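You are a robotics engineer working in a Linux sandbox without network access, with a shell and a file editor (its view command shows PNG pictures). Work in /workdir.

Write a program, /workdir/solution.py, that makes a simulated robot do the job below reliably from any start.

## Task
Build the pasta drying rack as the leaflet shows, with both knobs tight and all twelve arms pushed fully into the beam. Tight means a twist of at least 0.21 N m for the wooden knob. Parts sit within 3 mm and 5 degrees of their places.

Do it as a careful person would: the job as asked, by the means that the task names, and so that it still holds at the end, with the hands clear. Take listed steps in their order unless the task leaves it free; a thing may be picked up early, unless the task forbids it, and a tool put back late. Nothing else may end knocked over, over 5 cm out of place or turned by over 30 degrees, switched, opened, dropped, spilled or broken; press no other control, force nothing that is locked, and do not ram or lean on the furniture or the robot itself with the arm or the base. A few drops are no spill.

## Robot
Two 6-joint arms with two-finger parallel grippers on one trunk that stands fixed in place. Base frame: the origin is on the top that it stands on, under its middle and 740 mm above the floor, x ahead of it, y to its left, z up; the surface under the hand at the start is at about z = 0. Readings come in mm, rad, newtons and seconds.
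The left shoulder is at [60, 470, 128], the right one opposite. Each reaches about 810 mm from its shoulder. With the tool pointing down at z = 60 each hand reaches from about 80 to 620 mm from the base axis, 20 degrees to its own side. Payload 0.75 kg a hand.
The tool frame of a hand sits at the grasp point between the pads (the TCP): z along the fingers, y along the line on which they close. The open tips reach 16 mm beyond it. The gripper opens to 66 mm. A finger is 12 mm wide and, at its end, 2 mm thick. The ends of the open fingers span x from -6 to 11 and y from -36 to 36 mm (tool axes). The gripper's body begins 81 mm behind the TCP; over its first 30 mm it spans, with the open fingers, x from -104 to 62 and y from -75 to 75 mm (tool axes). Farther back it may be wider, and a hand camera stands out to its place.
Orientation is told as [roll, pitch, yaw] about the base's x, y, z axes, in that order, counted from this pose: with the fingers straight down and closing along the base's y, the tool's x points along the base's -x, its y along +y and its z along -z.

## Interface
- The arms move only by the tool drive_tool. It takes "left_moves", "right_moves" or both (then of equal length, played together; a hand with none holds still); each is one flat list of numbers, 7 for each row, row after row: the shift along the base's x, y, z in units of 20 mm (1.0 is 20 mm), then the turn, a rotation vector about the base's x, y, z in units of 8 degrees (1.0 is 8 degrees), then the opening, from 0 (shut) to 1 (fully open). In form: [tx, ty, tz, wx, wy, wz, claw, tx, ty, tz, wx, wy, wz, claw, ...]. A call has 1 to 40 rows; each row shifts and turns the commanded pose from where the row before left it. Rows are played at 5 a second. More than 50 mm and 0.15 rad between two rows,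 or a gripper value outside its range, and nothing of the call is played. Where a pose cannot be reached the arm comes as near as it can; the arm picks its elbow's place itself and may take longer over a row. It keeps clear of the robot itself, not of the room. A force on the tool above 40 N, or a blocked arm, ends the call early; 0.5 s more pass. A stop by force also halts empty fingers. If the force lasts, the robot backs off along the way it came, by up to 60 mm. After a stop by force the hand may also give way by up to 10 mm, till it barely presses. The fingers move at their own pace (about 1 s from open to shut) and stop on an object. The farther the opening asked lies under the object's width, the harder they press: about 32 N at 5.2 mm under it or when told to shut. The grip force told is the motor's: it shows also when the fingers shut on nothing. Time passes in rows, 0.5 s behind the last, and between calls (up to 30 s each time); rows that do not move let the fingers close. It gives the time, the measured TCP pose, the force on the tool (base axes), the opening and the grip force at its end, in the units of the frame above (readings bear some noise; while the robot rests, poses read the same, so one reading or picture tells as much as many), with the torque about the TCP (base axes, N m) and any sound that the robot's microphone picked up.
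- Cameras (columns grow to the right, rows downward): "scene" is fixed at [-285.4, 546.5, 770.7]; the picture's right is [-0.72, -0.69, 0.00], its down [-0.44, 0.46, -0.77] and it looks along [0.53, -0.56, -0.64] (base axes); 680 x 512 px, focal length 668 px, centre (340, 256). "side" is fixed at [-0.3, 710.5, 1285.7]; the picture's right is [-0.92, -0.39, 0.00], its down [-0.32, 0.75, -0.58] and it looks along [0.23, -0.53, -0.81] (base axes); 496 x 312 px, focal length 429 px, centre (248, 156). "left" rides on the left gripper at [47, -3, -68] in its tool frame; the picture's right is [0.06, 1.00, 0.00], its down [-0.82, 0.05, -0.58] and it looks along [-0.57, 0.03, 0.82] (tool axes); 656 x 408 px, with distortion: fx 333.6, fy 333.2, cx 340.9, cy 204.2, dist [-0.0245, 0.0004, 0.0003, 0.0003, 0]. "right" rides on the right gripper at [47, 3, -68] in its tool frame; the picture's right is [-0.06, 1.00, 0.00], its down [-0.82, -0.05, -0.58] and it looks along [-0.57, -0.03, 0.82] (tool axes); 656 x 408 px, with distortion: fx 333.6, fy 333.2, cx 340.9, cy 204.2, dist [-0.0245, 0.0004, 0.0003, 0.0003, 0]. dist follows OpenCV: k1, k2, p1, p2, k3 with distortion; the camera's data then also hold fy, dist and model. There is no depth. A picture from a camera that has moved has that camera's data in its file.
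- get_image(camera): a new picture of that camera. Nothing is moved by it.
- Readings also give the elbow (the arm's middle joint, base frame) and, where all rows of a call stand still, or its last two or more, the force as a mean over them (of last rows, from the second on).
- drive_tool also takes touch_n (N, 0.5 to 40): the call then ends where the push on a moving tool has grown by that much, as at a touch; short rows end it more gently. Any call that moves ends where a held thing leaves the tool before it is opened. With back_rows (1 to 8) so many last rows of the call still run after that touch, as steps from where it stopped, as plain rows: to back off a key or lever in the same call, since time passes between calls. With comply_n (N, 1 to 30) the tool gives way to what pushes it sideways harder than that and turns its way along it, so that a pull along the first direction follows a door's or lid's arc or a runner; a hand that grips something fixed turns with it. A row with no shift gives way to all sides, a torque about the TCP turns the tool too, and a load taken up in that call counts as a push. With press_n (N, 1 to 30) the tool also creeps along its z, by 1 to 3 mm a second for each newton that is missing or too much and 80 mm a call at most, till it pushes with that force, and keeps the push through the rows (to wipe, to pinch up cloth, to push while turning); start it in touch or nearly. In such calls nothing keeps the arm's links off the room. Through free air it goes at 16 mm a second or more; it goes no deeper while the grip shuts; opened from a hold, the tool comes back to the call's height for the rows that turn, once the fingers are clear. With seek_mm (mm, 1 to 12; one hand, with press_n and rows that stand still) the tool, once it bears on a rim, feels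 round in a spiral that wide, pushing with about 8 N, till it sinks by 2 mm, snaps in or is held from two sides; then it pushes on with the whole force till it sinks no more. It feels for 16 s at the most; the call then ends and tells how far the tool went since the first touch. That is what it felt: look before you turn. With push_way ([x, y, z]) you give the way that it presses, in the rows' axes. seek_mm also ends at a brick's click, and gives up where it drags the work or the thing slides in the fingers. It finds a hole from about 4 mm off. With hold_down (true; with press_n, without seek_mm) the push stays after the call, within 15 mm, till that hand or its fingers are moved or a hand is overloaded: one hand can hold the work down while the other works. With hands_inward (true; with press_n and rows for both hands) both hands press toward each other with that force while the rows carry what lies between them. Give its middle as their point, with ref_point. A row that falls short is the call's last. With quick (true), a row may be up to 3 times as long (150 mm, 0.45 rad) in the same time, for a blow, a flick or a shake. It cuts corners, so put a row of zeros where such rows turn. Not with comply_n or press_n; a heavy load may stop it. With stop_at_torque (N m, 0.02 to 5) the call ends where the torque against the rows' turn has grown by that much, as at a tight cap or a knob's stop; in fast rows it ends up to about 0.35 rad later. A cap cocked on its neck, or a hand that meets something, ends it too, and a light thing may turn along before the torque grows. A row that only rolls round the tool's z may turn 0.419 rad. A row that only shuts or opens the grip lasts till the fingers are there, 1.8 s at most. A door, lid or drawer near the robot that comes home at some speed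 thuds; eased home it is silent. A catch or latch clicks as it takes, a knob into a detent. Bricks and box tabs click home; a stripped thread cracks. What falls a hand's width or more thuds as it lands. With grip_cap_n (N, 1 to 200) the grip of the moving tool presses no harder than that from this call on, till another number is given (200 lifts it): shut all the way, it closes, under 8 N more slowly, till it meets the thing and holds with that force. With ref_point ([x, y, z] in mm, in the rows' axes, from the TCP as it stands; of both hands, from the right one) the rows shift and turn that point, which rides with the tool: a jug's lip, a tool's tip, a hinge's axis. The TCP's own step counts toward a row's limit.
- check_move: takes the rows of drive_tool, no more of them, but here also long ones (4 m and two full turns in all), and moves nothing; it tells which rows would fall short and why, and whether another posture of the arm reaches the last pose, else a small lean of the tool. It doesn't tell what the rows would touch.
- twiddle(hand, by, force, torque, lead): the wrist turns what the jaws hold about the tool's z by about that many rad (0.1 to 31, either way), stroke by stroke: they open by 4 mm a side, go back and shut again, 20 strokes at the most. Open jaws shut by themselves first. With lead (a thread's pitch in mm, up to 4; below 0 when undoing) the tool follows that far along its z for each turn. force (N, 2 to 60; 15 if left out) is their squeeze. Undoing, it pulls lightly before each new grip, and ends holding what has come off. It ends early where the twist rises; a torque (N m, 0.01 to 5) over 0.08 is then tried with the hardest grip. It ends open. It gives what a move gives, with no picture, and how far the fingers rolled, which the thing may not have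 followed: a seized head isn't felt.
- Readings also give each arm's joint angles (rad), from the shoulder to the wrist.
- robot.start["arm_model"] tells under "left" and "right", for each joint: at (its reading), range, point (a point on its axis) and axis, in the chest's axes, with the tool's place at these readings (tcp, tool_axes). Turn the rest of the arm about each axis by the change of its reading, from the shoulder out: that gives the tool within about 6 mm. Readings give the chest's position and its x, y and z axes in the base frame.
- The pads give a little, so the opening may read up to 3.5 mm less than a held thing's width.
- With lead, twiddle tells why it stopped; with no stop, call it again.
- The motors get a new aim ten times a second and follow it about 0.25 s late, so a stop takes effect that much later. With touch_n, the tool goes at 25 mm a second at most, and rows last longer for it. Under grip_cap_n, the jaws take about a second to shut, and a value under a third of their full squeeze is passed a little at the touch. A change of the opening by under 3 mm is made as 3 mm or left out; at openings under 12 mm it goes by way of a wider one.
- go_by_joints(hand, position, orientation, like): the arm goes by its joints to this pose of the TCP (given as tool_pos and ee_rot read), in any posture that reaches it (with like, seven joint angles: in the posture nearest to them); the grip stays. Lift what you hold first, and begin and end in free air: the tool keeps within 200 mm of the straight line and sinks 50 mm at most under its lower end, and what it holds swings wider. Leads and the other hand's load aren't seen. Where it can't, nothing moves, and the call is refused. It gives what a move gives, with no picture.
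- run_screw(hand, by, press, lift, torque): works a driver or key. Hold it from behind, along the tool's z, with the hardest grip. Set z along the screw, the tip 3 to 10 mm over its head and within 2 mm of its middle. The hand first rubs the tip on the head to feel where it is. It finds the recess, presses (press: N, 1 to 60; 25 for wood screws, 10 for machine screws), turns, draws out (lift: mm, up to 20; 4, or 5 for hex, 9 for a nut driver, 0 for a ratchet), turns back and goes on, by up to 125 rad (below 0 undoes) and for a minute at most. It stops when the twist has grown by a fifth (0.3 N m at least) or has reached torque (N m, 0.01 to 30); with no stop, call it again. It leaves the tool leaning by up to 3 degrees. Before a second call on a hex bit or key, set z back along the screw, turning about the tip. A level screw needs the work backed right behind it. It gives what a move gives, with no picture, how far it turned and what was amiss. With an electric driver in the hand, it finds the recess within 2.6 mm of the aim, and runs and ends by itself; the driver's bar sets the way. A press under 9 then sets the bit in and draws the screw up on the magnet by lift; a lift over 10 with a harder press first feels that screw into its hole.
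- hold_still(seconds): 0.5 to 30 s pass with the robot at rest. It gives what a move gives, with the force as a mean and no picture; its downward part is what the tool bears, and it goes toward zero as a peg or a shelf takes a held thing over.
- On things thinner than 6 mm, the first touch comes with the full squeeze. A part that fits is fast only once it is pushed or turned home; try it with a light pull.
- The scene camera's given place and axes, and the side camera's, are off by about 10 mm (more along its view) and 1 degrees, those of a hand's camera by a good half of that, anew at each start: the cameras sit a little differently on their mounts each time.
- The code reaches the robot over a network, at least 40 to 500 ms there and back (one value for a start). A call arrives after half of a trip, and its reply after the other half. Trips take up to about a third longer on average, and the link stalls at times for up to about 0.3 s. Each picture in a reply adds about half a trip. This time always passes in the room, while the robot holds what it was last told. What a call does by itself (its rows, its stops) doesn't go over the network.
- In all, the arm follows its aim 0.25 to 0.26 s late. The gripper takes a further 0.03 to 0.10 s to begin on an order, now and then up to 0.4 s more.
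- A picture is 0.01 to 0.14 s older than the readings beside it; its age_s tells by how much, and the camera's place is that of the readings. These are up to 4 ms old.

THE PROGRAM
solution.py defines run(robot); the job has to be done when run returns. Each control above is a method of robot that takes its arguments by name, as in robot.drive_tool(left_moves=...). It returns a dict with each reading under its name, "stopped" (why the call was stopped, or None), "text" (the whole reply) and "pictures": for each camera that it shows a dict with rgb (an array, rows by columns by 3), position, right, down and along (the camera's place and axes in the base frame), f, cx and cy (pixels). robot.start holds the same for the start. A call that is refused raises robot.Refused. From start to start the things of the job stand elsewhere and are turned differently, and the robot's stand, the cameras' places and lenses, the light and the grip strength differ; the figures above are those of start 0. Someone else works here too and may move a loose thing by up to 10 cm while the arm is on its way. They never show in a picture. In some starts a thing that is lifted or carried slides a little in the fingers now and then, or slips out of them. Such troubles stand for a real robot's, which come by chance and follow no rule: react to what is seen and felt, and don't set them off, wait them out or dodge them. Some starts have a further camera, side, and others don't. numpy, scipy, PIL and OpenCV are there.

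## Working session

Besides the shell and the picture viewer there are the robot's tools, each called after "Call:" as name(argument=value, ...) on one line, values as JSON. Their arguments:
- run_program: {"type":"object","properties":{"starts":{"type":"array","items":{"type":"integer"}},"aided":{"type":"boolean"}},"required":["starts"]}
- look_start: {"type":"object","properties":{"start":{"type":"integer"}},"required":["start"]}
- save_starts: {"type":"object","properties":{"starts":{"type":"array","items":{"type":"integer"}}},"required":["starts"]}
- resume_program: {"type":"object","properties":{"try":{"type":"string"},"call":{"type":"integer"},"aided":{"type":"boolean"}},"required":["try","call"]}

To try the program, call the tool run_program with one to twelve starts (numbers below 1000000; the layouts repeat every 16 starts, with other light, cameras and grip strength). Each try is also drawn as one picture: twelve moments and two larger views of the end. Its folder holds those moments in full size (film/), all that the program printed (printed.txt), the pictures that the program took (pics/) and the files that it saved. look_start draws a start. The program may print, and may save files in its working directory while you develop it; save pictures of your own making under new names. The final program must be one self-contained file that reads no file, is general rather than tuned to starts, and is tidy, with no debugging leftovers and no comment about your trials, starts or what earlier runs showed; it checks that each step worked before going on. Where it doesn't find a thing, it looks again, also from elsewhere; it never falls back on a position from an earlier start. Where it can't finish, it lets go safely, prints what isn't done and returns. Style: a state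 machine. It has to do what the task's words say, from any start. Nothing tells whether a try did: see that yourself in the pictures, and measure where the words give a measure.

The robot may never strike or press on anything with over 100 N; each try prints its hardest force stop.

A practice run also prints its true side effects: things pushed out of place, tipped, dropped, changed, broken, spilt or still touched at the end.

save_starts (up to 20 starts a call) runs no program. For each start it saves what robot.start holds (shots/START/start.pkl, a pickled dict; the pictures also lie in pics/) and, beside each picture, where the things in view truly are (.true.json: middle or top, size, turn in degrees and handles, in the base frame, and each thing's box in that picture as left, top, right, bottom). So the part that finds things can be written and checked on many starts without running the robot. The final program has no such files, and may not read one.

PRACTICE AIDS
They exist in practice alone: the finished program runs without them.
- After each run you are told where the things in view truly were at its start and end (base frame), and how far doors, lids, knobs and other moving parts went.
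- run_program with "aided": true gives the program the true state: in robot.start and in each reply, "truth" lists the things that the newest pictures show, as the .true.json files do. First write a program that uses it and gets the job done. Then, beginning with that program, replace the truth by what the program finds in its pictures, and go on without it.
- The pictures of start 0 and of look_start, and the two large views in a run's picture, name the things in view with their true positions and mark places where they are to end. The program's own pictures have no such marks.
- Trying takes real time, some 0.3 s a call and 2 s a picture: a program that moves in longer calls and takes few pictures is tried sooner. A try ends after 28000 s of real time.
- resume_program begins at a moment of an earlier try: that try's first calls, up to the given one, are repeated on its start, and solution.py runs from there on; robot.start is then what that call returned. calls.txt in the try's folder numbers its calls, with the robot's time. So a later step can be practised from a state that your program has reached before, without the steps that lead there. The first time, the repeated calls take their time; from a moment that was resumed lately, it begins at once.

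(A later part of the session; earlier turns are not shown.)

```bash
cd /workdir && cat src/k_skills.py
```

```text
from j_plan import *  # dev


# ---------------------------------------------------------------- taking, laying down and fitting parts

PLAY = {'foot': spread(0.25, 0.2), 'post': spread(0.2, 0.6), 'beam': spread((2, 2, 0.3), 0.6), 'knob': spread(0.5, 1),
        'arm': spread(0.3, (0.3, 0.4, 1.8))}   # of a part in its seat, at the face that has entered
SWAY = about(shift(z=-BEAM_Z), spread((0.4, 0.3, 0.6), (0.9, 0.15, 0.6)))   # of the beam, from one touch to the next
TIGHT = 0.21    # N m
STROKE = 2.7    # rad that the wrist turns to either side
FREE_RUN = 37   # rad that a knob surely turns before it meets the beam


class Skills(Body):
    """What the hands can do with a part."""

    misses = 0   # how often in a row a part was not where the fingers sought it

    def rest(self, hand):
        if travel(hand.q, hand.home) > 80:
            self.go(hand, hand.home)

    def look(self, hand, doubted=None):
        """Takes in all that the hand's camera shows. A held part may have slid, and the doubted one may have moved.

        Gives for each part whether it is there, or None where the picture can't tell."""
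        room, sight = self.room, self.photograph(hand.name)
        loads = [each.load for each in room.hands if each.load is not None]
        root = room.base if doubted is not None and doubted.seat else doubted
        near = [part for part in room.parts
                if part not in loads + [doubted] and norm(part.place - hand.camera.place) < 330]
        riding = [part for part in near if root is room.base and (part is root or part.parent is not None)]
        found = sight.follow_all([part for part in near if part not in riding])
        if doubted is not None:
            found[doubted] = sight.follow(doubted,
                                          (root, flat(root.world, 5, 3) + propped(root.world) * (root.kind in BACKS)))
        found.update(sight.follow_all(riding))
        for load in loads:
            slip = turned(spread((5, 0.2, 3), (0.3, 5, 0.3)), load.T[:3, :3])
            found[load] = sight.follow(load, (load, slip)) and (load.fit.proven(0.76) or load.fit.proven(0.5, 0.4))
        return found

    def confirm(self, hand, part):
        """Makes sure of a part before the fingers. Less proof will do for one that was just looked for anew.

        From so near, a part that has moved along its length is easily mistaken."""
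        needed = np.multiply((0.78, 0.4) if part.kind in ('arm', 'knob') else (0.66, 0.22), 0.85 ** self.misses)
        before, seen = part.world, self.look(hand, part)[part]
        if not (seen and part.fit.proven(*needed) and abs(between(before, part.world)[0]) < 9 * (1 + self.misses)):
            self.lose(part, f'the {part.kind} is not where it was')

    def lose(self, part, why):
        self.misses += 1
        if part.seat is None:
            self.room.forget(part)
        raise Trouble(why)

    def clasp(self, hand, part, grasp):
        """Closes the fingers on a part."""
        near = grasp @ shift(z=-30)
        self.room.shunned.append(part.world @ grasp)
        hand.opening, hand.width = OPEN, 26 if part.kind == 'beam' and abs(grasp[2, 1]) > 0.7 else WIDTHS[part.kind]
        self.go(hand, hand.posture(part.world @ grasp @ shift(z=-STANDOFF)))
        self.confirm(hand, part)
        hand.opening = jaws(hand.width)
        self.glide(hand, part.world @ near)
        self.settle(hand, part.world @ near, 3.0)
        self.confirm(hand, part)
        self.glide(hand, part.world @ grasp @ shift(z=-2), 0.25)
        self.confirm(hand, part)
        if self.settle(hand, part.world @ grasp, 1.5) > 4:
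            self.lose(part, f'something keeps the fingers from the {part.kind}')
        self.squeeze(hand, part)
        self.room.shunned.pop()
        self.misses = 0

    def holds(self, hand):
        return -5 < hand.gap - hand.width < 3

    def squeeze(self, hand, part):
        self.grip(hand, 0)
        if not self.holds(hand):
            raise Trouble(f'the fingers did not close on the {part.kind}')

    def draw_back(self, hand):
        """Takes the fingers off whatever they are near."""
        if self.room.obstacles(fixtures=False).distance(*hand.balls(hand.q[None], hand.gap)) < 12:
            self.grip(hand, min(hand.gap + 14, OPEN) if hand.opening == 0 else hand.opening)
            self.glide(hand, hand.tool.world @ shift(z=-45), 0.25)

    def hold(self, plan):
        """Closes the fingers on a part, which then rides with them."""
        hand, part = plan.hand, plan.part
        self.clasp(hand, part, plan.cant @ plan.grasp)
        hand.origin = part.world @ plan.cant
        T = inv(plan.grasp @ step(between(hand.origin @ plan.grasp, hand.tool.world) * [1, 0, 1, 0, 1, 0]))
        self.belief.reset(part, T, turned(spread((1, 0.3, 1), (0.5, 1, 0.5)), T[:3, :3]), hand.tool)
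        hand.load = part

    def take(self, plan):
        self.rest(self.room.other(plan.hand))
        self.hold(plan)
        self.glide(plan.hand, shift(z=60) @ plan.hand.tool.world)

    def drag(self, plan):
        """Slides the rack over the table by one of its posts, till its base is at the plan's goal."""
        hand, post, base = plan.hand, plan.part, self.room.base
        self.clasp(hand, post, plan.grasp)
        held = inv(base.world) @ hand.tool.world
        for _ in range(30):
            miss = between(base.world, plan.goal) * [1, 1, 0, 0, 0, 1]
            length = np.hypot(norm(miss[:2]), 110 * miss[5])
            note('  drag', six(miss), six(between(base.world @ held, hand.tool.world)))  # dev
            if length < 7:
                break
            hand.course = hand.q
            self.press(hand, base.world @ step(miss * min(1, 20 / length)) @ held,
                       3 * base.world[:3, :3] @ miss[:3] / length, speed=0.25)
            moved = (between(base.world @ shift(*held[:3, 3]), hand.tool.world @ pose(held[:3, :3].T))
                     * [1, 1, 0, 0, 0, 1])
            base.T = base.T @ shift(*held[:3, 3]) @ step(moved) @ shift(*-held[:3, 3])
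            self.belief.loosen(base, flat(base.T, 2, 2))
            self.look(hand, base)
        self.ease(hand)
        self.grip(hand, OPEN)
        self.glide(hand, hand.tool.world @ shift(z=-STANDOFF))
        self.belief.loosen(base, flat(base.T, 2, 2))
        self.look(hand, base)

    def lay_down(self, hand, spot):
        part = hand.load
        self.go(hand, hand.posture(shift(z=55) @ spot @ inv(part.T)))
        self.look(hand)
        self.glide(hand, shift(z=10) @ spot @ inv(part.T))
        self.settle(hand, shift(z=1) @ spot @ inv(part.T), 2.0, tries=3)
        self.grip(hand, jaws(hand.width))
        off = between(shift(*spot[:3, 3]), part.world @ pose(spot[:3, :3].T)) * [1, 1, 0, 0, 0, 1]
        T = shift(*spot[:3, 3]) @ step(off) @ pose(spot[:3, :3])
        self.belief.reset(part, T, flat(T, 2, 1.5) + FIT_NOISE)
        hand.load = None
        self.glide(hand, hand.tool.world @ shift(z=-STANDOFF))
        self.look(hand, part)

    def unsettle(self):
        """The rack has been touched: it may have slid a little, and what stands on its base may have swayed."""
        base, light = self.room.base, not any(post.seat for post in self.room.all('post'))
        self.belief.loosen(base, flat(base.T, 1.8, 0.5) if light else flat(base.T, 0.7, 0.3))
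        wobbly = [post for post in self.room.all('post') if post.parent is base]
        for post in wobbly:
            self.belief.loosen(post, about(shift(-100), spread(0.05, 0.5)))
        for beam in self.room.all('beam'):
            if beam.parent is base:
                self.belief.loosen(beam, spread((1.5, 1.5, 0.1), (0.3, 0.1, 0.8)) if wobbly else SWAY)
                self.belief.tether(beam, beam.seat.T, 15 * SWAY + spread(4, 1))
            for arm in self.room.all('arm'):
                if arm.parent is beam:
                    self.belief.loosen(arm, about(shift(-66), spread((0.2, 0.01, 0.01), (0.01, 0.05, 0.7))))

    def clamp(self):
        """With both knobs tight, the posts and the beam sway as one."""
        beam, = self.room.all('beam')
        for post in self.room.all('post'):
            self.belief.reset(post, inv(beam.seat.T) @ post.seat.T,
                              about(shift(100), spread((0.1, 0.4, 0.4), (1.5, 0.2, 0.2))), beam)

    def watch(self, entry, strictly=False):
        """Makes sure that the load is held and the rack is where it was. Strictly, no camera may doubt the load."""
        views = [self.look(hand, entry.holder) for hand in entry.eyes[::-1]]
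        note('  seen', six(entry.offset()))  # dev
        for part in (entry.part, entry.holder):
            seen = [view.get(part) for view in views]
            if False in seen and (True not in seen or strictly and part is entry.part):
                raise Trouble(f'the {part.kind} is not where it should be')
        if not self.holds(entry.hand):
            raise Trouble(f'the {entry.part.kind} has slipped from the fingers')

    def bear(self, entry, place, tilt=(0, 0, 0), force=(0, 0, 0), speed=0.12):
        self.press(entry.hand, entry.tool(place, tilt), entry.push(force), entry.point, speed)
        note('  bear', np.round(place, 1), tilt, force, six(entry.offset()))  # dev

    def face_sidelong(self, hand, point, distance, swerve=0.0, **options):
        way = rz(swerve) @ unit((point - hand.stand.place) * [1, 1, 0]) - 0.5 * EZ
        hand.opening = OPEN
        return self.face(hand, point, distance, way=way, **options)

    def call_helper(self, entry):
        """Brings the other hand to where it sees a seat from the side."""
        hand, helper = entry.hand, self.room.other(entry.hand)
        postures = [hand.posture(entry.tool(*each[:2])) for each in entry.steps]
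        point, distance = (entry.mouth[:3, 3] + 20 * EZ, 230) if entry.part.kind == 'arm' else (entry.mouth[:3, 3], 160)
        if self.face_sidelong(helper, point, distance, beside=postures):
            entry.eyes.append(helper)
        self.watch(entry, strictly=entry.part.kind in DARK_KINDS)

    def enter(self, entry, vigour):
        """Leads the held part into the mouth of its seat, with so many times the usual push to the side.

        Backs out and gives False if it doesn't go in."""
        hand, (place, tilt, _) = entry.hand, entry.steps[0]
        self.glide(hand, entry.tool(place, tilt), 0.3)
        self.watch(entry)
        self.settle(hand, entry.tool(place, tilt), 1.5, entry.point, tries=2)
        entry.untouched = entry.mouth
        for to, lean, force in entry.steps[1:]:
            self.bear(entry, to, lean, np.multiply(force, (vigour, vigour, 1)))
            height = entry.offset()[2]
            if height > to[2] + 9 or (height < -4.5 and not lean[1]):
                break
        self.unsettle()
        self.watch(entry)
        offset = entry.offset()
        note('ENTER', entry.part.kind, six(offset))  # dev
        slide = {'arm': self.slide_in, 'post': self.slide_home, 'beam': self.slide_home}.get(entry.part.kind)
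        entered = (entry.sunk() > (1.5 if slide else 2.1) and norm(offset[:2]) < 9
                   and norm(offset[3:5]) < (7 if slide else 4) * DEG)
        if entered and (slide is None or slide(entry)):
            return True
        self.bear(entry, (*entry.offset()[:2], place[2] + 3 + entry.yielded))
        self.unsettle()
        self.watch(entry)
        return False

    def slide_home(self, entry):
        """Pushes the load on into its seat, harder where it sticks. Gives whether it is deep enough to be let go.

        Drawing a stuck part out from deeper than that would lift the rack, while letting go relieves it."""
        force, offset = 1.0, entry.offset()
        keep = 0.4 if entry.part.kind == 'beam' else 1   # the beam has made the posts lean
        while force <= 5:
            self.bear(entry, (*keep * offset[:2], max(offset[2] - 4, -entry.depth - 1)), force=(0, 0, -force),
                      speed=0.15)
            before, offset = offset, entry.offset()
            if offset[2] < -entry.depth - 4 or norm(keep * offset[:2]) > 5:
                break
            if before[2] - offset[2] < 1.5:
                force += 4
        self.unsettle()
        self.watch(entry)
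        note('SHORT', entry.offset()[2] + entry.depth)  # dev
        return entry.sunk() > (7.5 if entry.part.kind == 'post' else 5)

    def slide_in(self, entry):
        """Slides a held arm on to the bottom of its hole, and gives whether it is deep enough to be let go.

        Where it binds the rack tips away. Then it is jiggled, and held low so that it draws the rack back."""
        depth, bound = entry.sunk(), False
        for _ in range(10):
            tipped = max(entry.yielded - 3, 0)
            x, z = min(0.6 * tipped, 4), tipped - np.clip(entry.depth + 2, depth + 2, depth + 5)
            way = [(x - 1.5, 0, z), (x, 1.5, z), (x + 1.5, 0, z), (x, -1.5, z)] * int(bound) + [(x, 0, z)]
            path = [entry.hand.posture(entry.tool(place)) for place in way]
            self.move(entry.hand, path, 0.12, entry.push(-EZ), entry.point)
            self.unsettle()
            self.watch(entry)
            gain, depth = entry.sunk() - depth, entry.sunk()
            note('  slide', bound, 'yielded %.1f depth %.1f' % (-between(entry.untouched, entry.mouth)[2], depth))  # dev
            if not 1 < depth < entry.depth + 8:
                return False
            if gain < 1 and depth > entry.depth - (4 if bound else 2):
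                break
            bound = gain < 2.5
        return depth > entry.depth / 2

    def screw(self, hand, seat, free):
        """Turns a gripped knob down its stud, stroke by stroke, till it is tight. It runs free for `free` rad."""
        borne = [0.0]
        for _ in range(14):
            self.ease(hand, force=-3 * EZ)
            quick = min(free, STROKE - hand.q[5])
            if quick > 0:
                self.roll(hand, quick)
                free -= quick
            borne.append(self.tighten(hand, wary=borne[-1] > TIGHT))
            note('TWIST', np.array(borne))  # dev
            if max(borne) > TIGHT * (1.3 if np.sum(np.array(borne) > 0.8 * TIGHT) < 3 else 1.03):
                seat.twist = max(borne)
                return
            self.ease(hand, force=-EZ)
            self.grip(hand, WIDTHS['knob'] + 16)
            self.belief.reset(seat.part, seat.T @ shift(z=free / 5), spread((0.7, 0.7, 3), 1), self.room.all('beam')[0])
            hand.load = None
            self.glide(hand, shift(z=8) @ hand.tool.world, 0.2)
            self.roll(hand, -STROKE - hand.q[5])
            self.regrip(hand, seat)
        raise Trouble('the knob does not get tight')

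    def regrip(self, hand, seat):
        beam, = self.room.all('beam')
        self.unsettle()
        if self.look(hand, beam)[beam] is False:
            raise Trouble('the beam is not where it should be')
        place = *seat.part.place[:2], (beam.world @ seat.T)[2, 3] + 10
        self.settle(hand, pose(frame(-EZ, hand.tool.world[:3, 1]), place), 1.2, tries=3)
        self.squeeze(hand, seat.part)

    def screw_on(self, hand, seat):
        """Takes up a knob that is only part way down its stud, and tightens it."""
        posture = hand.posture(pose(ry(np.pi), seat.part.place + 36 * EZ))
        posture[5], hand.width, hand.opening = -STROKE, WIDTHS['knob'], WIDTHS['knob'] + 16
        self.go(hand, posture)
        self.regrip(hand, seat)
        self.screw(hand, seat, 0)
        self.let_go(hand, seat)

    def tighten(self, hand, wary):
        """Ends a stroke in small steps, till the knob is well tight or the fingers slip. Gives the greatest twist."""
        most, twist, tries = 0.0, 0.0, 14
        while hand.q[5] < STROKE - 0.1 and most < 1.35 * TIGHT and twist > most - 0.12 and tries:
            snug = wary or twist > 0.55 * TIGHT
            self.roll(hand, 0.035 if snug else 0.22, 0.02 if snug else 0.12)
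            twist, tries = hand.twist, tries - snug
            most = max(most, twist)
            note('  twist %.2f %.2f' % (hand.twist, hand.torque[2]))  # dev
        return most

    def let_go(self, hand, seat):
        """Leaves a part to its holder and draws the hand back."""
        self.ease(hand, force=-1.5 * EZ * (seat.kind == 'knob'))
        self.grip(hand, WIDTHS[seat.kind] + (20 if seat.kind == 'knob' else 14))
        self.expect(seat)
        hand.load = None
        self.glide(hand, hand.tool.world @ shift(z=-24 if seat.kind == 'knob' else -40))

    def expect(self, seat, short=0.0, doubt=0.0):
        """Takes a part to be about so many mm short of the bottom of its seat."""
        way = np.concatenate([seat.T[:3, :3].T @ seat.way, np.zeros(3)])
        covariance = PLAY[seat.kind] + doubt ** 2 * (np.outer(way, way)
                                                     + spread(0.1, 0.05 if seat.kind == 'arm' else 0.4))
        self.belief.reset(seat.part, shift(*-short * seat.way) @ seat.rest, about(seat.face, covariance),
                          self.room.all(seat.holder)[0])

    def readings(self, seat):
        """By how many mm a part is short of its seat or askew in it, from each of a few views that show it."""
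        part, holder, way = seat.part, self.room.all(seat.holder)[0], seat.T[:3, :3].T @ seat.way
        for turn, swerve in enumerate((0, 0.5, -0.5, 0.2)):
            self.expect(seat, turn // 2 * 0.4 * seat.depth, 4)
            if seat.kind == 'arm':
                hand = seat.hand
                self.rest(self.room.other(hand))
                hand.opening = OPEN
                self.face(hand, apply(part.world, 20 * EX), 190, way=ry(swerve) @ -EZ,
                          marks=apply(part.world, [85 * EX, -75 * EX]))
            else:
                hand = seat.hand if turn % 2 else self.room.other(seat.hand)
                if turn:
                    self.rest(self.room.other(hand))
                self.face_sidelong(hand, (part.world @ seat.face)[:3, 3] + 15 * EZ, 160, swerve)
            self.unsettle()
            found = self.look(hand, holder)
            seen = found.get(part) and found[holder] is not False
            off = between(seat.rest @ seat.face, part.T @ seat.face)
            doubt = np.sqrt(way @ self.belief.predict(holder, part)[1][:3, :3] @ way)
            note('CHECK', part.kind, seen, six(off), 'short %.1f +- %.1f' % (-off[:3] @ way, doubt), seen and 'p%.2f e%.2f' % (part.fit.proof, min(part.fit.ends, default=9)))  # dev
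            if seen and part.fit.proven(0.6):
                sure = doubt < 1.2 and part.fit.proven(0.72, 0.5 if seat.kind == 'arm' else 0.24)
                yield max(-off[:3] @ way, 40 * norm(np.cross(way, off[3:]))) if sure else seat.depth

    def poke(self, plan, seat):
        """Pushes a part down to the bottom of its seat."""
        hand, holder, clear = plan.hand, self.room.all(seat.holder)[0], 22 + STUD * (seat.kind == 'post')

        def tool(above):
            return shift(z=above) @ holder.world @ seat.T @ plan.grasp

        self.go(hand, hand.posture(tool(clear + 20)))
        self.look(hand, holder)
        self.grip(hand, 14)
        self.settle(hand, tool(clear), 1.5, tries=3)
        self.press(hand, tool(0), -12 * EZ, FINGERTIPS, 0.08)
        self.press(hand, tool(22), speed=0.2)
        self.glide(hand, tool(clear + 20))

    def slide_on(self, hand, seat):
        """Takes hold of an arm that is only part way in its hole, and slides it home."""
        plan = Plan(hand, seat.part, seat.grasp, seat.T, 0)
        self.hold(plan)
        entry = Entry(self.room, plan, seat, *ENTRIES['arm'][2])
        self.call_helper(entry)
        entry.untouched = entry.mouth
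        self.slide_in(entry)
        self.let_go(hand, seat)
```

```bash
cd /workdir && ls runs/066_start137/pics | wc -l && ls runs/066_start137/pics | head -5 && cut -c1-230 runs/066_start137/calls.txt | sed -n '1,3p' && grep -n "" runs/066_start137/printed.txt | head -5; cat dev/e26.py | head -60; ls dev tmp/*.py
```

```text
406
000_left.json
000_left.png
000_right.json
000_right.png
000_scene.json
1 4.7 s drive_tool
2 4.8 s get_image
3 8.6 s drive_tool
1:Trouble in state fetch: the post is not where it was
2:Trouble in state fasten: the fingers did not close on the knob
3:Trouble in state check: the knob is not in its seat
4:Trouble in state choose: a part is nowhere to be seen: knob
5:Trouble in state choose: a part is nowhere to be seen: knob
def main(robot, job):
    job = job or Job(robot)
    try: job.run()
    finally: print([(i, t[:50]) for i, s in enumerate(job.seats) for t in s.troubles[:4]], 'mends', sum(s.mends for s in job.seats))
tmp/before_wrap.py
tmp/ed.py
tmp/ed1.py
tmp/ed10.py
tmp/ed9.py
tmp/final_058.py
tmp/final_063.py
tmp/final_066.py
tmp/wrap.py

dev:
build.py
crop.py
dry.py
e1.py
e10.py
e11.py
e12.py
e13.py
e14.py
e15.py
e16.py
e17.py
e18.py
e19.py
e2.py
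e20.py
e21.py
e22.py
e23.py
e24.py
e25.py
e26.py
e27.py
e28.py
e3.py
e4.py
e40.py
e41.py
e42.py
e5.py
e6.py
e7.py
e8.py
e9.py
edit.py
entry.py
g.sh
harness.py
kin.py
load.py
m.py
mont.py
notes.py
replay.py
st.py
t.py
t1.py
t10.py
t11.py
t12.py
t13.py
t14.py
t15.py
t16.py
t17.py
t18.py
t19.py
t2.py
t20.py
t21.py
t22.py
t23.py
t26.py
t27.py
t28.py
t29.py
t3.py
t30.py
t31.py
t32.py
t33.py
t34.py
t35.py
t36.py
t37.py
t38.py
t39.py
t4.py
t40.py
t41.py
t42.py
t43.py
t44.py
t45.py
t46.py
t47.py
t48.py
t49.py
t5.py
t50.py
t51.py
t52.py
t53.py
t54.py
t55.py
t56.py
t57.py
t58.py
t59.py
t6.py
t60.py
t61.py
t62.py
t63.py
t64.py
t65.py
t66.py
t67.py
t68.py
t69.py
t7.py
t70.py
t71.py
t72.py
t73.py
t74.py
t75.py
t8.py
t80.py
t9.py
tr.py
up.py
util.py
ver.py
```

```bash
cd /workdir && cat src/i_motion.py && cat src/f_hand.py
```

```text
from h_sight import *  # dev


# ---------------------------------------------------------------- moving and looking

BEST_RAY = unit([0, -0.2, 1])   # where in its picture a hand camera sees past the fingers best
TOUCH = 27.0                    # N, more than the joints' friction ever shows


def frame(z, y):
    """The orientation with this z axis and a y axis near the given one."""
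    z = unit(z)
    x = unit(np.cross(y, z))
    return np.array([x, np.cross(z, x), z]).T


class Body:
    """The robot's controls, kept in step with what is known of the room."""

    def __init__(self, robot):
        self.robot, self.room = robot, Room(robot.start)
        self.belief = self.room.belief

    def drive(self, hand, rows):
        for first in range(0, len(rows), 40):
            try:
                reply = self.robot.drive_tool(**{f'{hand.name}_moves': sum(rows[first:first + 40], [])})
            except self.robot.Refused as refusal:
                hand.forget_aim()
                raise Trouble(f'a move was refused: {refusal}') from None
            for each in self.room.hands:
                each.read(reply)
            if reply['stopped'] or 'out of reach' in reply['text']:
                hand.forget_aim()
                why = (reply['stopped'] or 'a move fell short').split(';')[0]
                raise (Blocked if 'force' in why or 'blocked' in why else Trouble)(why)

    def move(self, hand, path, speed=1.0, force=None, point=(0, 0, 0)):
        before = hand.q
        self.drive(hand, hand.rows(hand.aims(path, force, point), speed))
        if force is None:
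            note('  residual', hand.name, (hand.aim - hand.q - sag(hand.q) - hand.way * play(hand.q)) / DEG, hand.way, hand.q)  # dev
            hand.learn_aim(before)

    def ease(self, hand, force=(0, 0, 0)):
        self.drive(hand, hand.rows(hand.easing(force), 0.25))

    def go(self, hand, goal):
        """Takes the arm to a posture, round all obstacles."""
        path = self.room.route(hand, goal)
        if not path:
            raise Trouble(f'no free way for the {hand.name} arm')
        self.move(hand, path)

    def glide(self, hand, T, speed=0.4):
        """Takes the tool straight to a pose."""
        path = hand.line(hand.tool.world, T)
        if np.abs(np.diff(np.vstack([hand.q, path]), axis=0)).max() > 1:
            raise Trouble(f'the {hand.name} wrist cannot follow')
        self.move(hand, path[1:], speed)

    def press(self, hand, T, force=(0, 0, 0), point=(0, 0, 0), speed=0.12):
        """Steers the tool to a pose while it may be in touch with something, to bear on that with the force."""
        self.move(hand, hand.line(hand.pose_at(hand.course), T)[1:], speed, force, point)

    def settle(self, hand, T, tolerance=1.0, point=(0, 0, 0), tries=5):
        """Corrects the tool's pose till a point that rides with it is within the tolerance. Gives what is left.

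        Friction can make the joints hunt, so the tolerance grows with each try."""
        miss = np.zeros(6)
        for used in range(tries + 1):
            before, miss = miss, between(hand.tool.world @ shift(*point), T @ shift(*point))
            error = max(norm(miss[:3]), 60 * norm(miss[3:]))
            note('settle', hand, miss, T)  # dev
            if error < tolerance * (1 + 0.3 * used) or used == tries or norm(hand.force) > TOUCH:
                return error
            overshot = miss[:3] @ before[:3] < -0.4 * before[:3] @ before[:3]
            self.move(hand, [(hand.q + hand.posture(T)) / 2 if overshot else hand.posture(T)], 0.3)

    def roll(self, hand, angle, pace=0.4):
        """Turns the wrist alone."""
        count = int(abs(angle) / pace) + 1
        turn = fk(hand.aim)[:3, 2] * angle / count
        hand.aim, hand.course = (q + angle * np.eye(6)[5] for q in (hand.aim, hand.course))
        self.drive(hand, [hand.row(turn=turn)] * count)

    def grip(self, hand, opening):
        hand.opening = opening
        self.drive(hand, [hand.row()])

    def photograph(self, name):
        return Sight(self.room, name, self.robot.get_image(camera=name)['pictures'][name])

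    def face(self, hand, point, distance, **options):
        """Points the hand's camera at a point, if it can."""
        postures = self.vantages(hand, point, distance, **options)
        for _ in range(3):
            if len(postures):
                path = self.room.route(hand, postures[0])
                if path:
                    self.move(hand, path)
                    return True
                postures = postures[travel(postures, postures[0]) > 300]
        return False

    def vantages(self, hand, point, distance, way=-EZ, unlike=None, beside=(), marks=()):
        """Free postures, the best first, from which the camera sees the point and the marks, looking about along `way`.

        The wrist is turned `unlike` it is in that posture, and the other arm has room for the postures `beside`."""
        rng = np.random.default_rng(1)
        ways = np.array([unit(way + rng.normal(0, scatter, 3)) for scatter in np.linspace(0, 0.6, 900)])
        ranges = distance * (1 + 0.7 * rng.uniform(size=len(ways)) ** 3)
        mount = inv(hand.camera.T @ pose(frame(BEST_RAY, EY)))
        eyes = np.array([pose(frame(d, rng.normal(size=3)), point - r * d) for d, r in zip(ways, ranges)])
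        q = hand.posture(eyes @ mount)
        able = leeway(q) > 0.05
        q, ways, ranges = q[able], ways[able], ranges[able]
        cost = travel(q, hand.q) / 2500 + 1.5 * norm(ways - unit(way), axis=1) ** 2 + ranges / distance
        if unlike is not None:
            cost += np.maximum(0, 1.2 - np.abs(q - unlike)[:, 5])
        cameras = hand.pose_at(q) @ hand.camera.T
        for mark in marks:
            x, y, z = np.einsum('nij,ni->jn', cameras[:, :3, :3], mark - cameras[:, :3, 3])
            cost += 0.8 * ((np.abs(y) > 0.54 * z) | (np.abs(x) > 0.28 * z) & (y > -0.28 * z))   # cut off or hidden
        solids = self.room.obstacles([hand.load]).arm(self.room.other(hand), beside)
        cost += 1.5 * (solids.distance(point - np.linspace(40, ranges, 30).T[..., None] * ways[:, None], 8.0) < 0)
        good = solids.distance(*hand.balls(q, OPEN)) > MARGIN + 10
        return q[good][np.argsort(cost[good])]
from e_belief import *  # dev


# ---------------------------------------------------------------- the hands

OPEN = 66.0                                                   # the widest gap between the fingers
LEVERS = np.array([520, 520, 430, 200, 220, 120])              # mm that the hand sweeps per radian of each joint
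STIFFNESS = np.array([43, 265, 227, 10, 37, 10.4]) * 1000     # N mm per radian
SLACK = spread(0.7, 0.2)                                       # what the model of an arm leaves unexplained


class Trouble(Exception):
    """A step did not go as it should."""


class Blocked(Trouble):
    """Something has stopped the arm."""


def travel(a, b):
    return norm((a - b) * LEVERS, axis=-1)


def sag(q):
    """How far each joint's aim has to lead it to bear the arm's weight."""
    L = links(q)
    axes, origins = np.einsum('...jab,jb->...ja', L[..., :3, :3], AXES), L[..., :3, 3]
    gripper = origins[..., 5:, :] + 90 * L[..., 5:, :3, 0]
    moments = np.cross(axes, gripper - origins)[..., 2]
    moments[..., 1] += 0.8 * np.cross(axes[..., 1, :], origins[..., 2, :])[..., 2]
    return moments * [0, 0.5, 0.5, 1.2, 0.6, 0] * DEG / 300


def play(q):
    """How far friction lets each joint trail its aim. The shoulder's grows with its load."""
    return np.array([0.17, 0.33, 0.38, 0.15, 0.18, 0.22]) * DEG + np.abs(sag(q)) * [0, 0.5, 0, 0, 0, 0]


ARM_BALLS = {1: [(0, 0, z, 32) for z in range(120, 271, 50)] + [(30, 0, 300, 50), (0, 30, 300, 26), (0, -30, 300, 26)],
             2: [(0, 0, 0, 62)] + [(x, 0, 0, 55) for x in range(60, 301, 60)],
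             4: [(45, 0, 0, 46)]}
BODY_BALLS = [(0, -35, -98, 33), (0, 0, -110, 40), (0, 35, -98, 33), (53, 0, -76, 16), (32, 0, -88, 14),
              (-50, 0, -122, 24), (-82, 0, -110, 35)]
FINGER_BALLS = [(1, 1.5, 13, 3), (6, 1.5, 13, 3), (0, 3.5, 6, 4.5), (7, 3.5, 6, 4.5), (-2, 5.5, -3, 6), (7, 5.5, -3, 6),
                (-4, 9, -15, 8.5), (7, 9, -15, 8.5), (-7, 13, -30, 12), (6, 13, -30, 12), (0, 18, -55, 23),
                (0, 22, -85, 25)]


class Hand:
    """One arm with its gripper and camera: its readings, its estimated pose and the rows that move it."""

    def __init__(self, name, belief, start):
        self.name, self.belief = name, belief
        self.side = 1 if name == 'left' else -1
        self.stand = belief.add(Node(shift(60, 470 * self.side, 128)), spread((5, 5, 3), 0.4))
        self.linkage = belief.add(Linkage(self.stand),
                                  np.diag(np.square(np.array([1.2, 0.6, 0.6, 2.5, 1.8, 2.2]) * DEG)))
        self.tool = belief.add(Node(np.eye(4), self.linkage), SLACK)
        self.read(start)
        mount = inv(self.tool.world) @ View(start['pictures'][name]).given
        self.camera = belief.add(Node(mount, self.tool), spread((3.5, 3.5, 6), 0.45))
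        self.opening, self.width = OPEN, 0.0   # the gap asked for, and the width of what is gripped
        self.load, self.origin = None, None    # the part that rides with the tool, and where it lay
        self.forget_aim()
        self.samples += 8

    @property
    def q(self):
        return self.linkage.q

    @property
    def home(self):
        """The posture in which the arm is out of the other's way."""
        return np.array([0.25 if self.side > 0 else 0.1, -0.45, 1.75, 0, 1.6, 0])

    def read(self, reply):
        def reading(key):
            return np.array(reply[f'{self.name}_{key}'], float)

        q = reading('joint angles')[[0, 1, 3, 4, 5, 6]] * [-self.side, 1, 1, -self.side, 1, -self.side]
        told = pose(Rotation.from_euler('xyz', reading('ee_rot')).as_matrix() @ ry(np.pi),
                    reading('tool_pos') - (60, 470 * self.side, 128))
        weights = np.array([1, 1, 1, 200, 200, 200]) / 300
        J = weights[:, None] * jacobian(q)
        q = q + np.linalg.solve(J.T @ J + np.eye(6), J.T @ (weights * between(fk(q), told)))
        moved = travel(q, self.q)
        if moved > 1.2:
            keep = 0.85 * np.exp(-moved / 500)
            self.tool.T = step(keep * between(np.eye(4), self.tool.T))
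            self.belief.fade(self.tool, keep, SLACK)
        else:
            self.belief.fade(self.tool, 0.98, SLACK)
        self.linkage.read(q)
        self.gap, self.force, self.torque = float(reading('finger_gap')), reading('ft_force'), reading('torque')

    def posture(self, T):
        """The joint readings at which the tool truly is at T (one pose or a stack)."""
        return ik(inv(self.stand.T) @ T @ inv(self.tool.T)) - self.linkage.offsets

    def pose_at(self, q):
        return self.stand.T @ fk(q + self.linkage.offsets) @ self.tool.T

    def line(self, A, B):
        """Postures along the straight way between two tool poses."""
        xi = between(A, B)
        count = int(max(norm(xi[:3]) / 10, norm(xi[3:]) / 0.05)) + 2
        return self.posture(np.array([A @ step(t * xi) for t in np.linspace(0, 1, count)]))

    def balls(self, q, gap, extra=()):
        """Centres, for each of a stack of postures, and radii of balls that fill arm, gripper and fingers."""
        L = self.stand.T @ links(q + self.linkage.offsets)
        fingers = [(x, s * (gap / 2 + y), z, r) for x, y, z, r in FINGER_BALLS for s in (-1, 1)]
        groups = [(L[:, j], np.array(balls, float)) for j, balls in ARM_BALLS.items()]
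        groups.append((L[:, 5] @ FLANGE @ self.tool.T, np.array(BODY_BALLS + fingers + list(extra))))
        centres = [balls[:, :3] @ np.swapaxes(T[:, :3, :3], 1, 2) + T[:, None, :3, 3] for T, balls in groups]
        return np.concatenate(centres, 1), np.concatenate([balls[:, 3] for _, balls in groups])

    def forget_aim(self):
        """The robot has set its aim to about where the arm stands."""
        self.aim, self.course = self.q + sag(self.q), self.q.copy()
        self.way, self.push, self.samples = np.zeros(6), np.zeros(6), np.full(6, 0.3)

    def learn_aim(self, before):
        """Where the joints come to rest after a move through free air tells what the robot's aim truly is."""
        telling = (np.abs(self.q - before) * LEVERS > 4) & (np.abs(self.way) == 1)
        self.samples = np.minimum(self.samples + telling, 25)
        self.aim = self.aim - telling * (self.aim - self.q - sag(self.q) - self.way * play(self.q)) / self.samples

    def leads(self, q, force, point=(0, 0, 0)):
        """How far each joint's aim has to lead it for a point of the tool to exert the force."""
        pull = self.pose_at(q)[:3, :3].T @ force
        return jacobian(q + self.linkage.offsets).T @ np.concatenate([pull, np.cross(point, pull)]) / STIFFNESS

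    @property
    def twist(self):
        """The torque (N m) exerted about the fingers' axis: the mean of what the wrist's lag and its motor tell."""
        lag = (self.aim - self.q - play(self.q))[5]
        return (lag * STIFFNESS[5] / 1000 - self.torque @ self.tool.world[:3, 2]) / 2

    def aims(self, path, force=None, point=(0, 0, 0)):
        """The aims that lead the arm through these postures, ahead of its sag and friction.

        In free air they start from where the arm truly is. With a force, to be exerted at a point of the tool by
        the end, they carry on the course of the aims before, from which a touch may have kept the arm."""
        corners = [self.q if force is None and not self.push.any() else self.course, *map(within_limits, path)]
        fine = np.concatenate([np.linspace(a, b, int(travel(a, b) / 5) + 2 + 6 // len(path))[1:]
                               for a, b in zip(corners, corners[1:])])
        bias = self.aim - corners[0] - sag(corners[0]) - self.way * play(corners[0]) - self.push
        push = np.zeros(6) if force is None else self.leads(fine[-1], force, point)
        aims, last = [self.aim], corners[0]
        for q, trail, lead in zip(fine, play(fine), sag(fine) + np.linspace(self.push, push, len(fine) + 1)[1:]):
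            self.way = np.clip(self.way + (q - last) * LEVERS / 0.8, -1, 1)
            bias = bias * np.exp(-travel(q, last) / 300)
            aims.append(q + lead + self.way * trail + bias)
            last = q
        self.aim, self.course, self.push = aims[-1], fine[-1], push
        return np.array(aims)

    def easing(self, force):
        """The aims that take all push but this force off the arm where it stands."""
        self.course, self.way, self.push = self.q.copy(), np.zeros(6), self.leads(self.q, force)
        aims = np.linspace(self.aim, self.q + sag(self.q) + self.push, 8)
        self.aim = aims[-1]
        return aims

    def rows(self, aims, speed):
        """Rows for drive_tool that go through these aims, at a share of the greatest speed."""
        T = fk(aims)
        turns = np.arccos(np.clip((np.einsum('nij,nij->n', T[1:, :3, :3], T[:-1, :3, :3]) - 1) / 2, -1, 1))
        effort = np.max([norm(np.diff(T[:, :3, 3], axis=0), axis=1) / 46, turns / 0.138,
                         np.abs(np.diff(aims, axis=0)).max(1) / 0.22], 0)
        done = np.concatenate([[0], np.cumsum(effort + 1e-9)])
        count = int(done[-1] / speed) + 1
        single = count == 1 and done[-1] < 0.3
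        paces = np.array([1] if single else [0.5] + [1] * (count - 1) + [0.5, 0.15])
        marks = np.concatenate([[0], np.cumsum(paces)]) * done[-1] / paces.sum()
        T = fk(np.array([np.interp(marks, done, aim) for aim in aims.T]).T)
        return [self.row(B[:3, 3] - A[:3, 3], rvec(B[:3, :3] @ A[:3, :3].T)) for A, B in zip(T, T[1:])]

    def row(self, move=(0, 0, 0), turn=(0, 0, 0)):
        return [float(v) for v in (*np.divide(move, 20), *np.divide(turn, 8 * DEG), self.opening / OPEN)]
```

```bash
cd /workdir && ls runs/066_start137/pics/*.png | tr '\n' ' ' | sed 's#runs/066_start137/pics/##g; s#.png##g' && cat runs/066_start137/pics/$(ls runs/066_start137/pics | grep json | sed -n 100p) && cat dev/mont.py && awk '{printf "%s:%s:%s ", $1,$2,substr($4,1,1)}' runs/066_start137/calls.txt | cut -c3000-6500
```

```text
000_left 000_right 000_scene 000_side 002_right 005_right 007_right 010_right 012_right 016_left 019_left 021_left 024_left 026_left 031_right 033_right 035_right 042_right 048_right 050_right 053_right 055_right 063_left 064_right 066_left 067_right 077_left 078_right 084_right 093_left 097_right 099_right 101_right 107_right 109_right 120_right 125_right 134_left 137_right 139_right 142_right 149_left 150_right 152_left 153_right 157_left 158_right 165_left 166_right 172_left 177_right 180_right 183_right 186_left 190_right 193_right 195_right 202_left 203_right 205_left 206_right 214_left 215_right 218_left 219_right 221_left 222_right 224_left 225_right 231_left 232_right 238_left 239_right 245_left 249_right 251_right 253_right 260_right 266_right 268_right 271_right 273_right 277_right 279_right 282_right 284_right 286_right 288_right 290_right 292_right 296_right 298_right 301_right 303_right 309_left 310_right 312_left 313_right 321_left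 322_right 332_left 333_right 338_left 342_right 344_right 346_right 355_left 356_right 358_left 359_right 368_left 369_right 378_right 387_right 389_left 393_right 396_left 399_right 402_left 405_right 408_right 410_right 413_left 416_right 418_right 420_right 425_right 430_right 432_right 434_right 436_right 442_left 443_right 445_left 446_right 456_left 457_right 465_right 475_right 486_right 495_right 505_right 514_right 528_right 551_left 553_left 557_right 560_left 562_left 565_left 567_left 570_right 572_right 574_right 576_right 579_left 581_left 583_left 586_left 588_left 591_right 593_right 595_right 598_left 600_left 602_left 604_left 608_right 610_right 612_right 614_right 617_right 620_left 622_left 624_left 628_right 630_right 632_right 634_right 637_right 640_left 642_left 644_left 646_left 650_right 652_right 654_right 657_left 659_left 661_left 663_left 665_left 668_right 671_right 673_right 676_left 678_left 680_left 682_left 684_left 687_right 689_right 691_right {"position": [267.3, -81.1, 360.2], "right": [-0.0073, -0.9997, -0.0207], "down": [-0.889, -0.003, 0.4579], "along": [-0.4579, 0.0217, -0.8888], "f": 333.6, "cx": 340.9, "cy": 204.2, "fy": 333.2, "dist": [-0.0245, 0.0004, 0.0003, 0.0003, 0], "model": "radial", "age_s": 0.039}import sys,glob
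from PIL import Image, ImageDraw
def mont(files,out,cols=3,scale=1.0,rot=False):
    ims=[Image.open(f).convert('RGB') if isinstance(f,str) else Image.fromarray(f) for f in files]
    if rot: ims=[i.rotate(180) for i in ims]
    ims=[i.resize((int(i.width*scale),int(i.height*scale)),Image.LANCZOS) for i in ims]
    w=max(i.width for i in ims);h=max(i.height for i in ims)
    W=Image.new('RGB',(w*min(cols,len(ims)),h*((len(ims)+cols-1)//cols)))
    for k,i in enumerate(ims):
        if isinstance(files[k],str): ImageDraw.Draw(i).text((3,3),files[k].split('/')[-1],fill=(255,255,0))
        W.paste(i,((k%cols)*w,(k//cols)*h))
    W.save(out)
if __name__=='__main__':
    mont(sys.argv[4:],sys.argv[1],int(sys.argv[2]),abs(float(sys.argv[3])),float(sys.argv[3])<0)
g 265:455.1:d 266:456.3:d 267:458.0:d 268:463.9:d 269:471.2:d 270:471.3:g 271:471.7:g 272:473.6:d 273:473.7:g 274:474.0:g 275:475.1:d 276:476.7:d 277:478.1:d 278:479.4:d 279:480.2:d 280:485.6:d 281:485.6:g 282:486.1:g 283:487.9:d 284:488.7:d 285:489.4:d 286:490.2:d 287:491.0:d 288:491.8:d 289:492.5:d 290:493.3:d 291:494.2:d 292:494.3:g 293:494.7:g 294:495.8:d 295:496.7:d 296:498.3:d 297:500.2:d 298:500.2:g 299:507.5:d 300:515.5:d 301:515.6:g 302:517.4:d 303:517.5:g 304:519.3:d 305:519.4:g 306:520.3:d 307:521.1:d 308:521.9:d 309:523.0:d 310:524.8:d 311:533.5:d 312:539.3:d 313:539.4:g 314:539.8:g 315:541.7:d 316:541.7:g 317:542.1:g 318:543.8:d 319:544.5:d 320:546.1:d 321:547.5:d 322:548.9:d 323:549.6:d 324:554.0:d 325:555.8:d 326:555.9:g 327:556.3:g 328:558.1:d 329:559.0:d 330:562.4:d 331:563.1:d 332:564.3:d 333:565.7:d 334:569.3:d 335:569.3:g 336:571.2:d 337:572.0:d 338:573.0:d 339:578.1:d 340:579.1:d 341:581.5:d 342:588.0:d 343:590.7:d 344:590.7:g 345:595.0:d 346:595.1:g 347:599.0:d 348:601.1:d 349:601.1:g 350:604.5:d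 351:608.8:d 352:608.8:g 353:613.2:d 354:616.4:d 355:616.5:g 356:619.6:d 357:623.4:d 358:623.4:g 359:627.5:d 360:631.3:d 361:631.4:g 362:635.0:d 363:635.1:g 364:638.6:d 365:638.7:g 366:642.0:d 367:645.7:d 368:645.8:g 369:652.8:d 370:657.6:d 371:657.7:g 372:659.5:d 373:659.5:g 374:661.3:d 375:661.4:g 376:662.7:d 377:664.7:d 378:670.9:d 379:671.0:g 380:672.8:d 381:673.7:d 382:674.7:d 383:676.6:d 384:676.7:g 385:679.8:d 386:679.9:g 387:681.7:d 388:681.8:g 389:683.6:d 390:683.7:g 391:684.7:d 392:685.8:d 393:687.6:d 394:694.1:d 395:699.9:d 396:700.0:g 397:700.4:g 398:702.3:d 399:702.4:g 400:702.8:g 401:704.4:d 402:705.2:d 403:706.7:d 404:708.3:d 405:709.7:d 406:710.6:d 407:715.0:d 408:716.8:d 409:716.9:g 410:717.4:g 411:719.2:d 412:720.2:d 413:723.6:d 414:724.4:d 415:725.3:d 416:726.9:d 417:730.3:d 418:730.3:g 419:732.5:d 420:733.6:d 421:734.4:d 422:737.8:d 423:738.5:d 424:739.5:d 425:740.9:d 426:744.4:d 427:744.4:g 428:746.1:d 429:747.5:d 430:748.3:d 431:749.5:d 432:750.2:d 433:753.6:d 434:754.4:d 435:755.4:d 436:756.7:d 437:760.2:d 438:760.2:g 439:761.9:d 440:763.1:d 441:763.9:d 442:767.3:d 443:768.0:d 444:769.0:d 445:770.4:d 446:773.7:d 447:773.8:g 448:775.5:d 449:776.7:d 450:777.5:d 451:780.8:d 452:781.6:d 453:782.6:d 454:784.0:d 455:787.3:d 456:787.4:g 457:789.1:d 458:790.2:d 459:791.0:d 460:794.4:d 461:795.1:d 462:796.3:d 463:797.7:d 464:801.0:d 465:801.1:g 466:802.8:d 467:804.2:d 468:805.4:d 469:806.1:d 470:809.1:d 471:810.1:d 472:811.1:d 473:812.0:d 474:813.0:d 475:813.8:d 476:815.0:d 477:816.3:d 478:819.7:d 479:819.8:g 480:821.5:d 481:822.2:d 482:823.4:d 483:824.2:d 484:825.2:d 485:826.2:d 486:827.3:d 487:828.2:d 488:829.2:d 489:830.2:d 490:831.2:d 491:832.1:d 492:833.1:d 493:834.1:d 494:835.0:d 495:836.0:d 496:837.0:d 497:837.8:d 498:838.9:d 499:840.5:d 500:842.1:d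 501:842.2:g 502:844.2:d 503:844.3:g 504:850.2:d 505:853.7:d 506:856.3:d 507:856.3:g 508:859.1:d 509:862.5:d 510:862.6:g 511:867.3:d 512:867.4:g 513:873.3:d 514:873.4:g 515:877.2:d 516:877.3:g 517:881.4:d 518:885.3:d 519:885.4:g 520:890.4:d 521:890.5:g 522:895.1:d 523:895.1:g 524:899.2:d 525:899.2:g 526:902.5:d 527:906.7:d 528:906.8:g 529:911.0:d 530:911.1:g 531:916.2:d 532:916.3:g 533:921.5:d 534:921.5:g 535:924.7:d 536:924.7:g 537:929.3:d 538:933.8:d 539:933.9:g 540:939.7:d 541:939.8:g 542:944.9:d 543:944.9:g 544:948.7:d 545:952.3:d 546:952.4:g 547:955.4:d 548:955.5:g 549:962.7:d 550:962.7:g 551:966.8:d 552:966.8:g 553:971.8:d 554:978.3:d 555:978.4:g 556:983
```

```bash
cd /workdir && P=runs/066_start137/pics; python3 dev/mont.py tmp/a.png 4 0.72 $P/346_right.png $P/355_left.png $P/356_right.png $P/358_left.png $P/359_right.png $P/368_left.png $P/369_right.png $P/378_right.png $P/387_right.png $P/389_left.png $P/393_right.png $P/396_left.png
```

```text
(no output)
```

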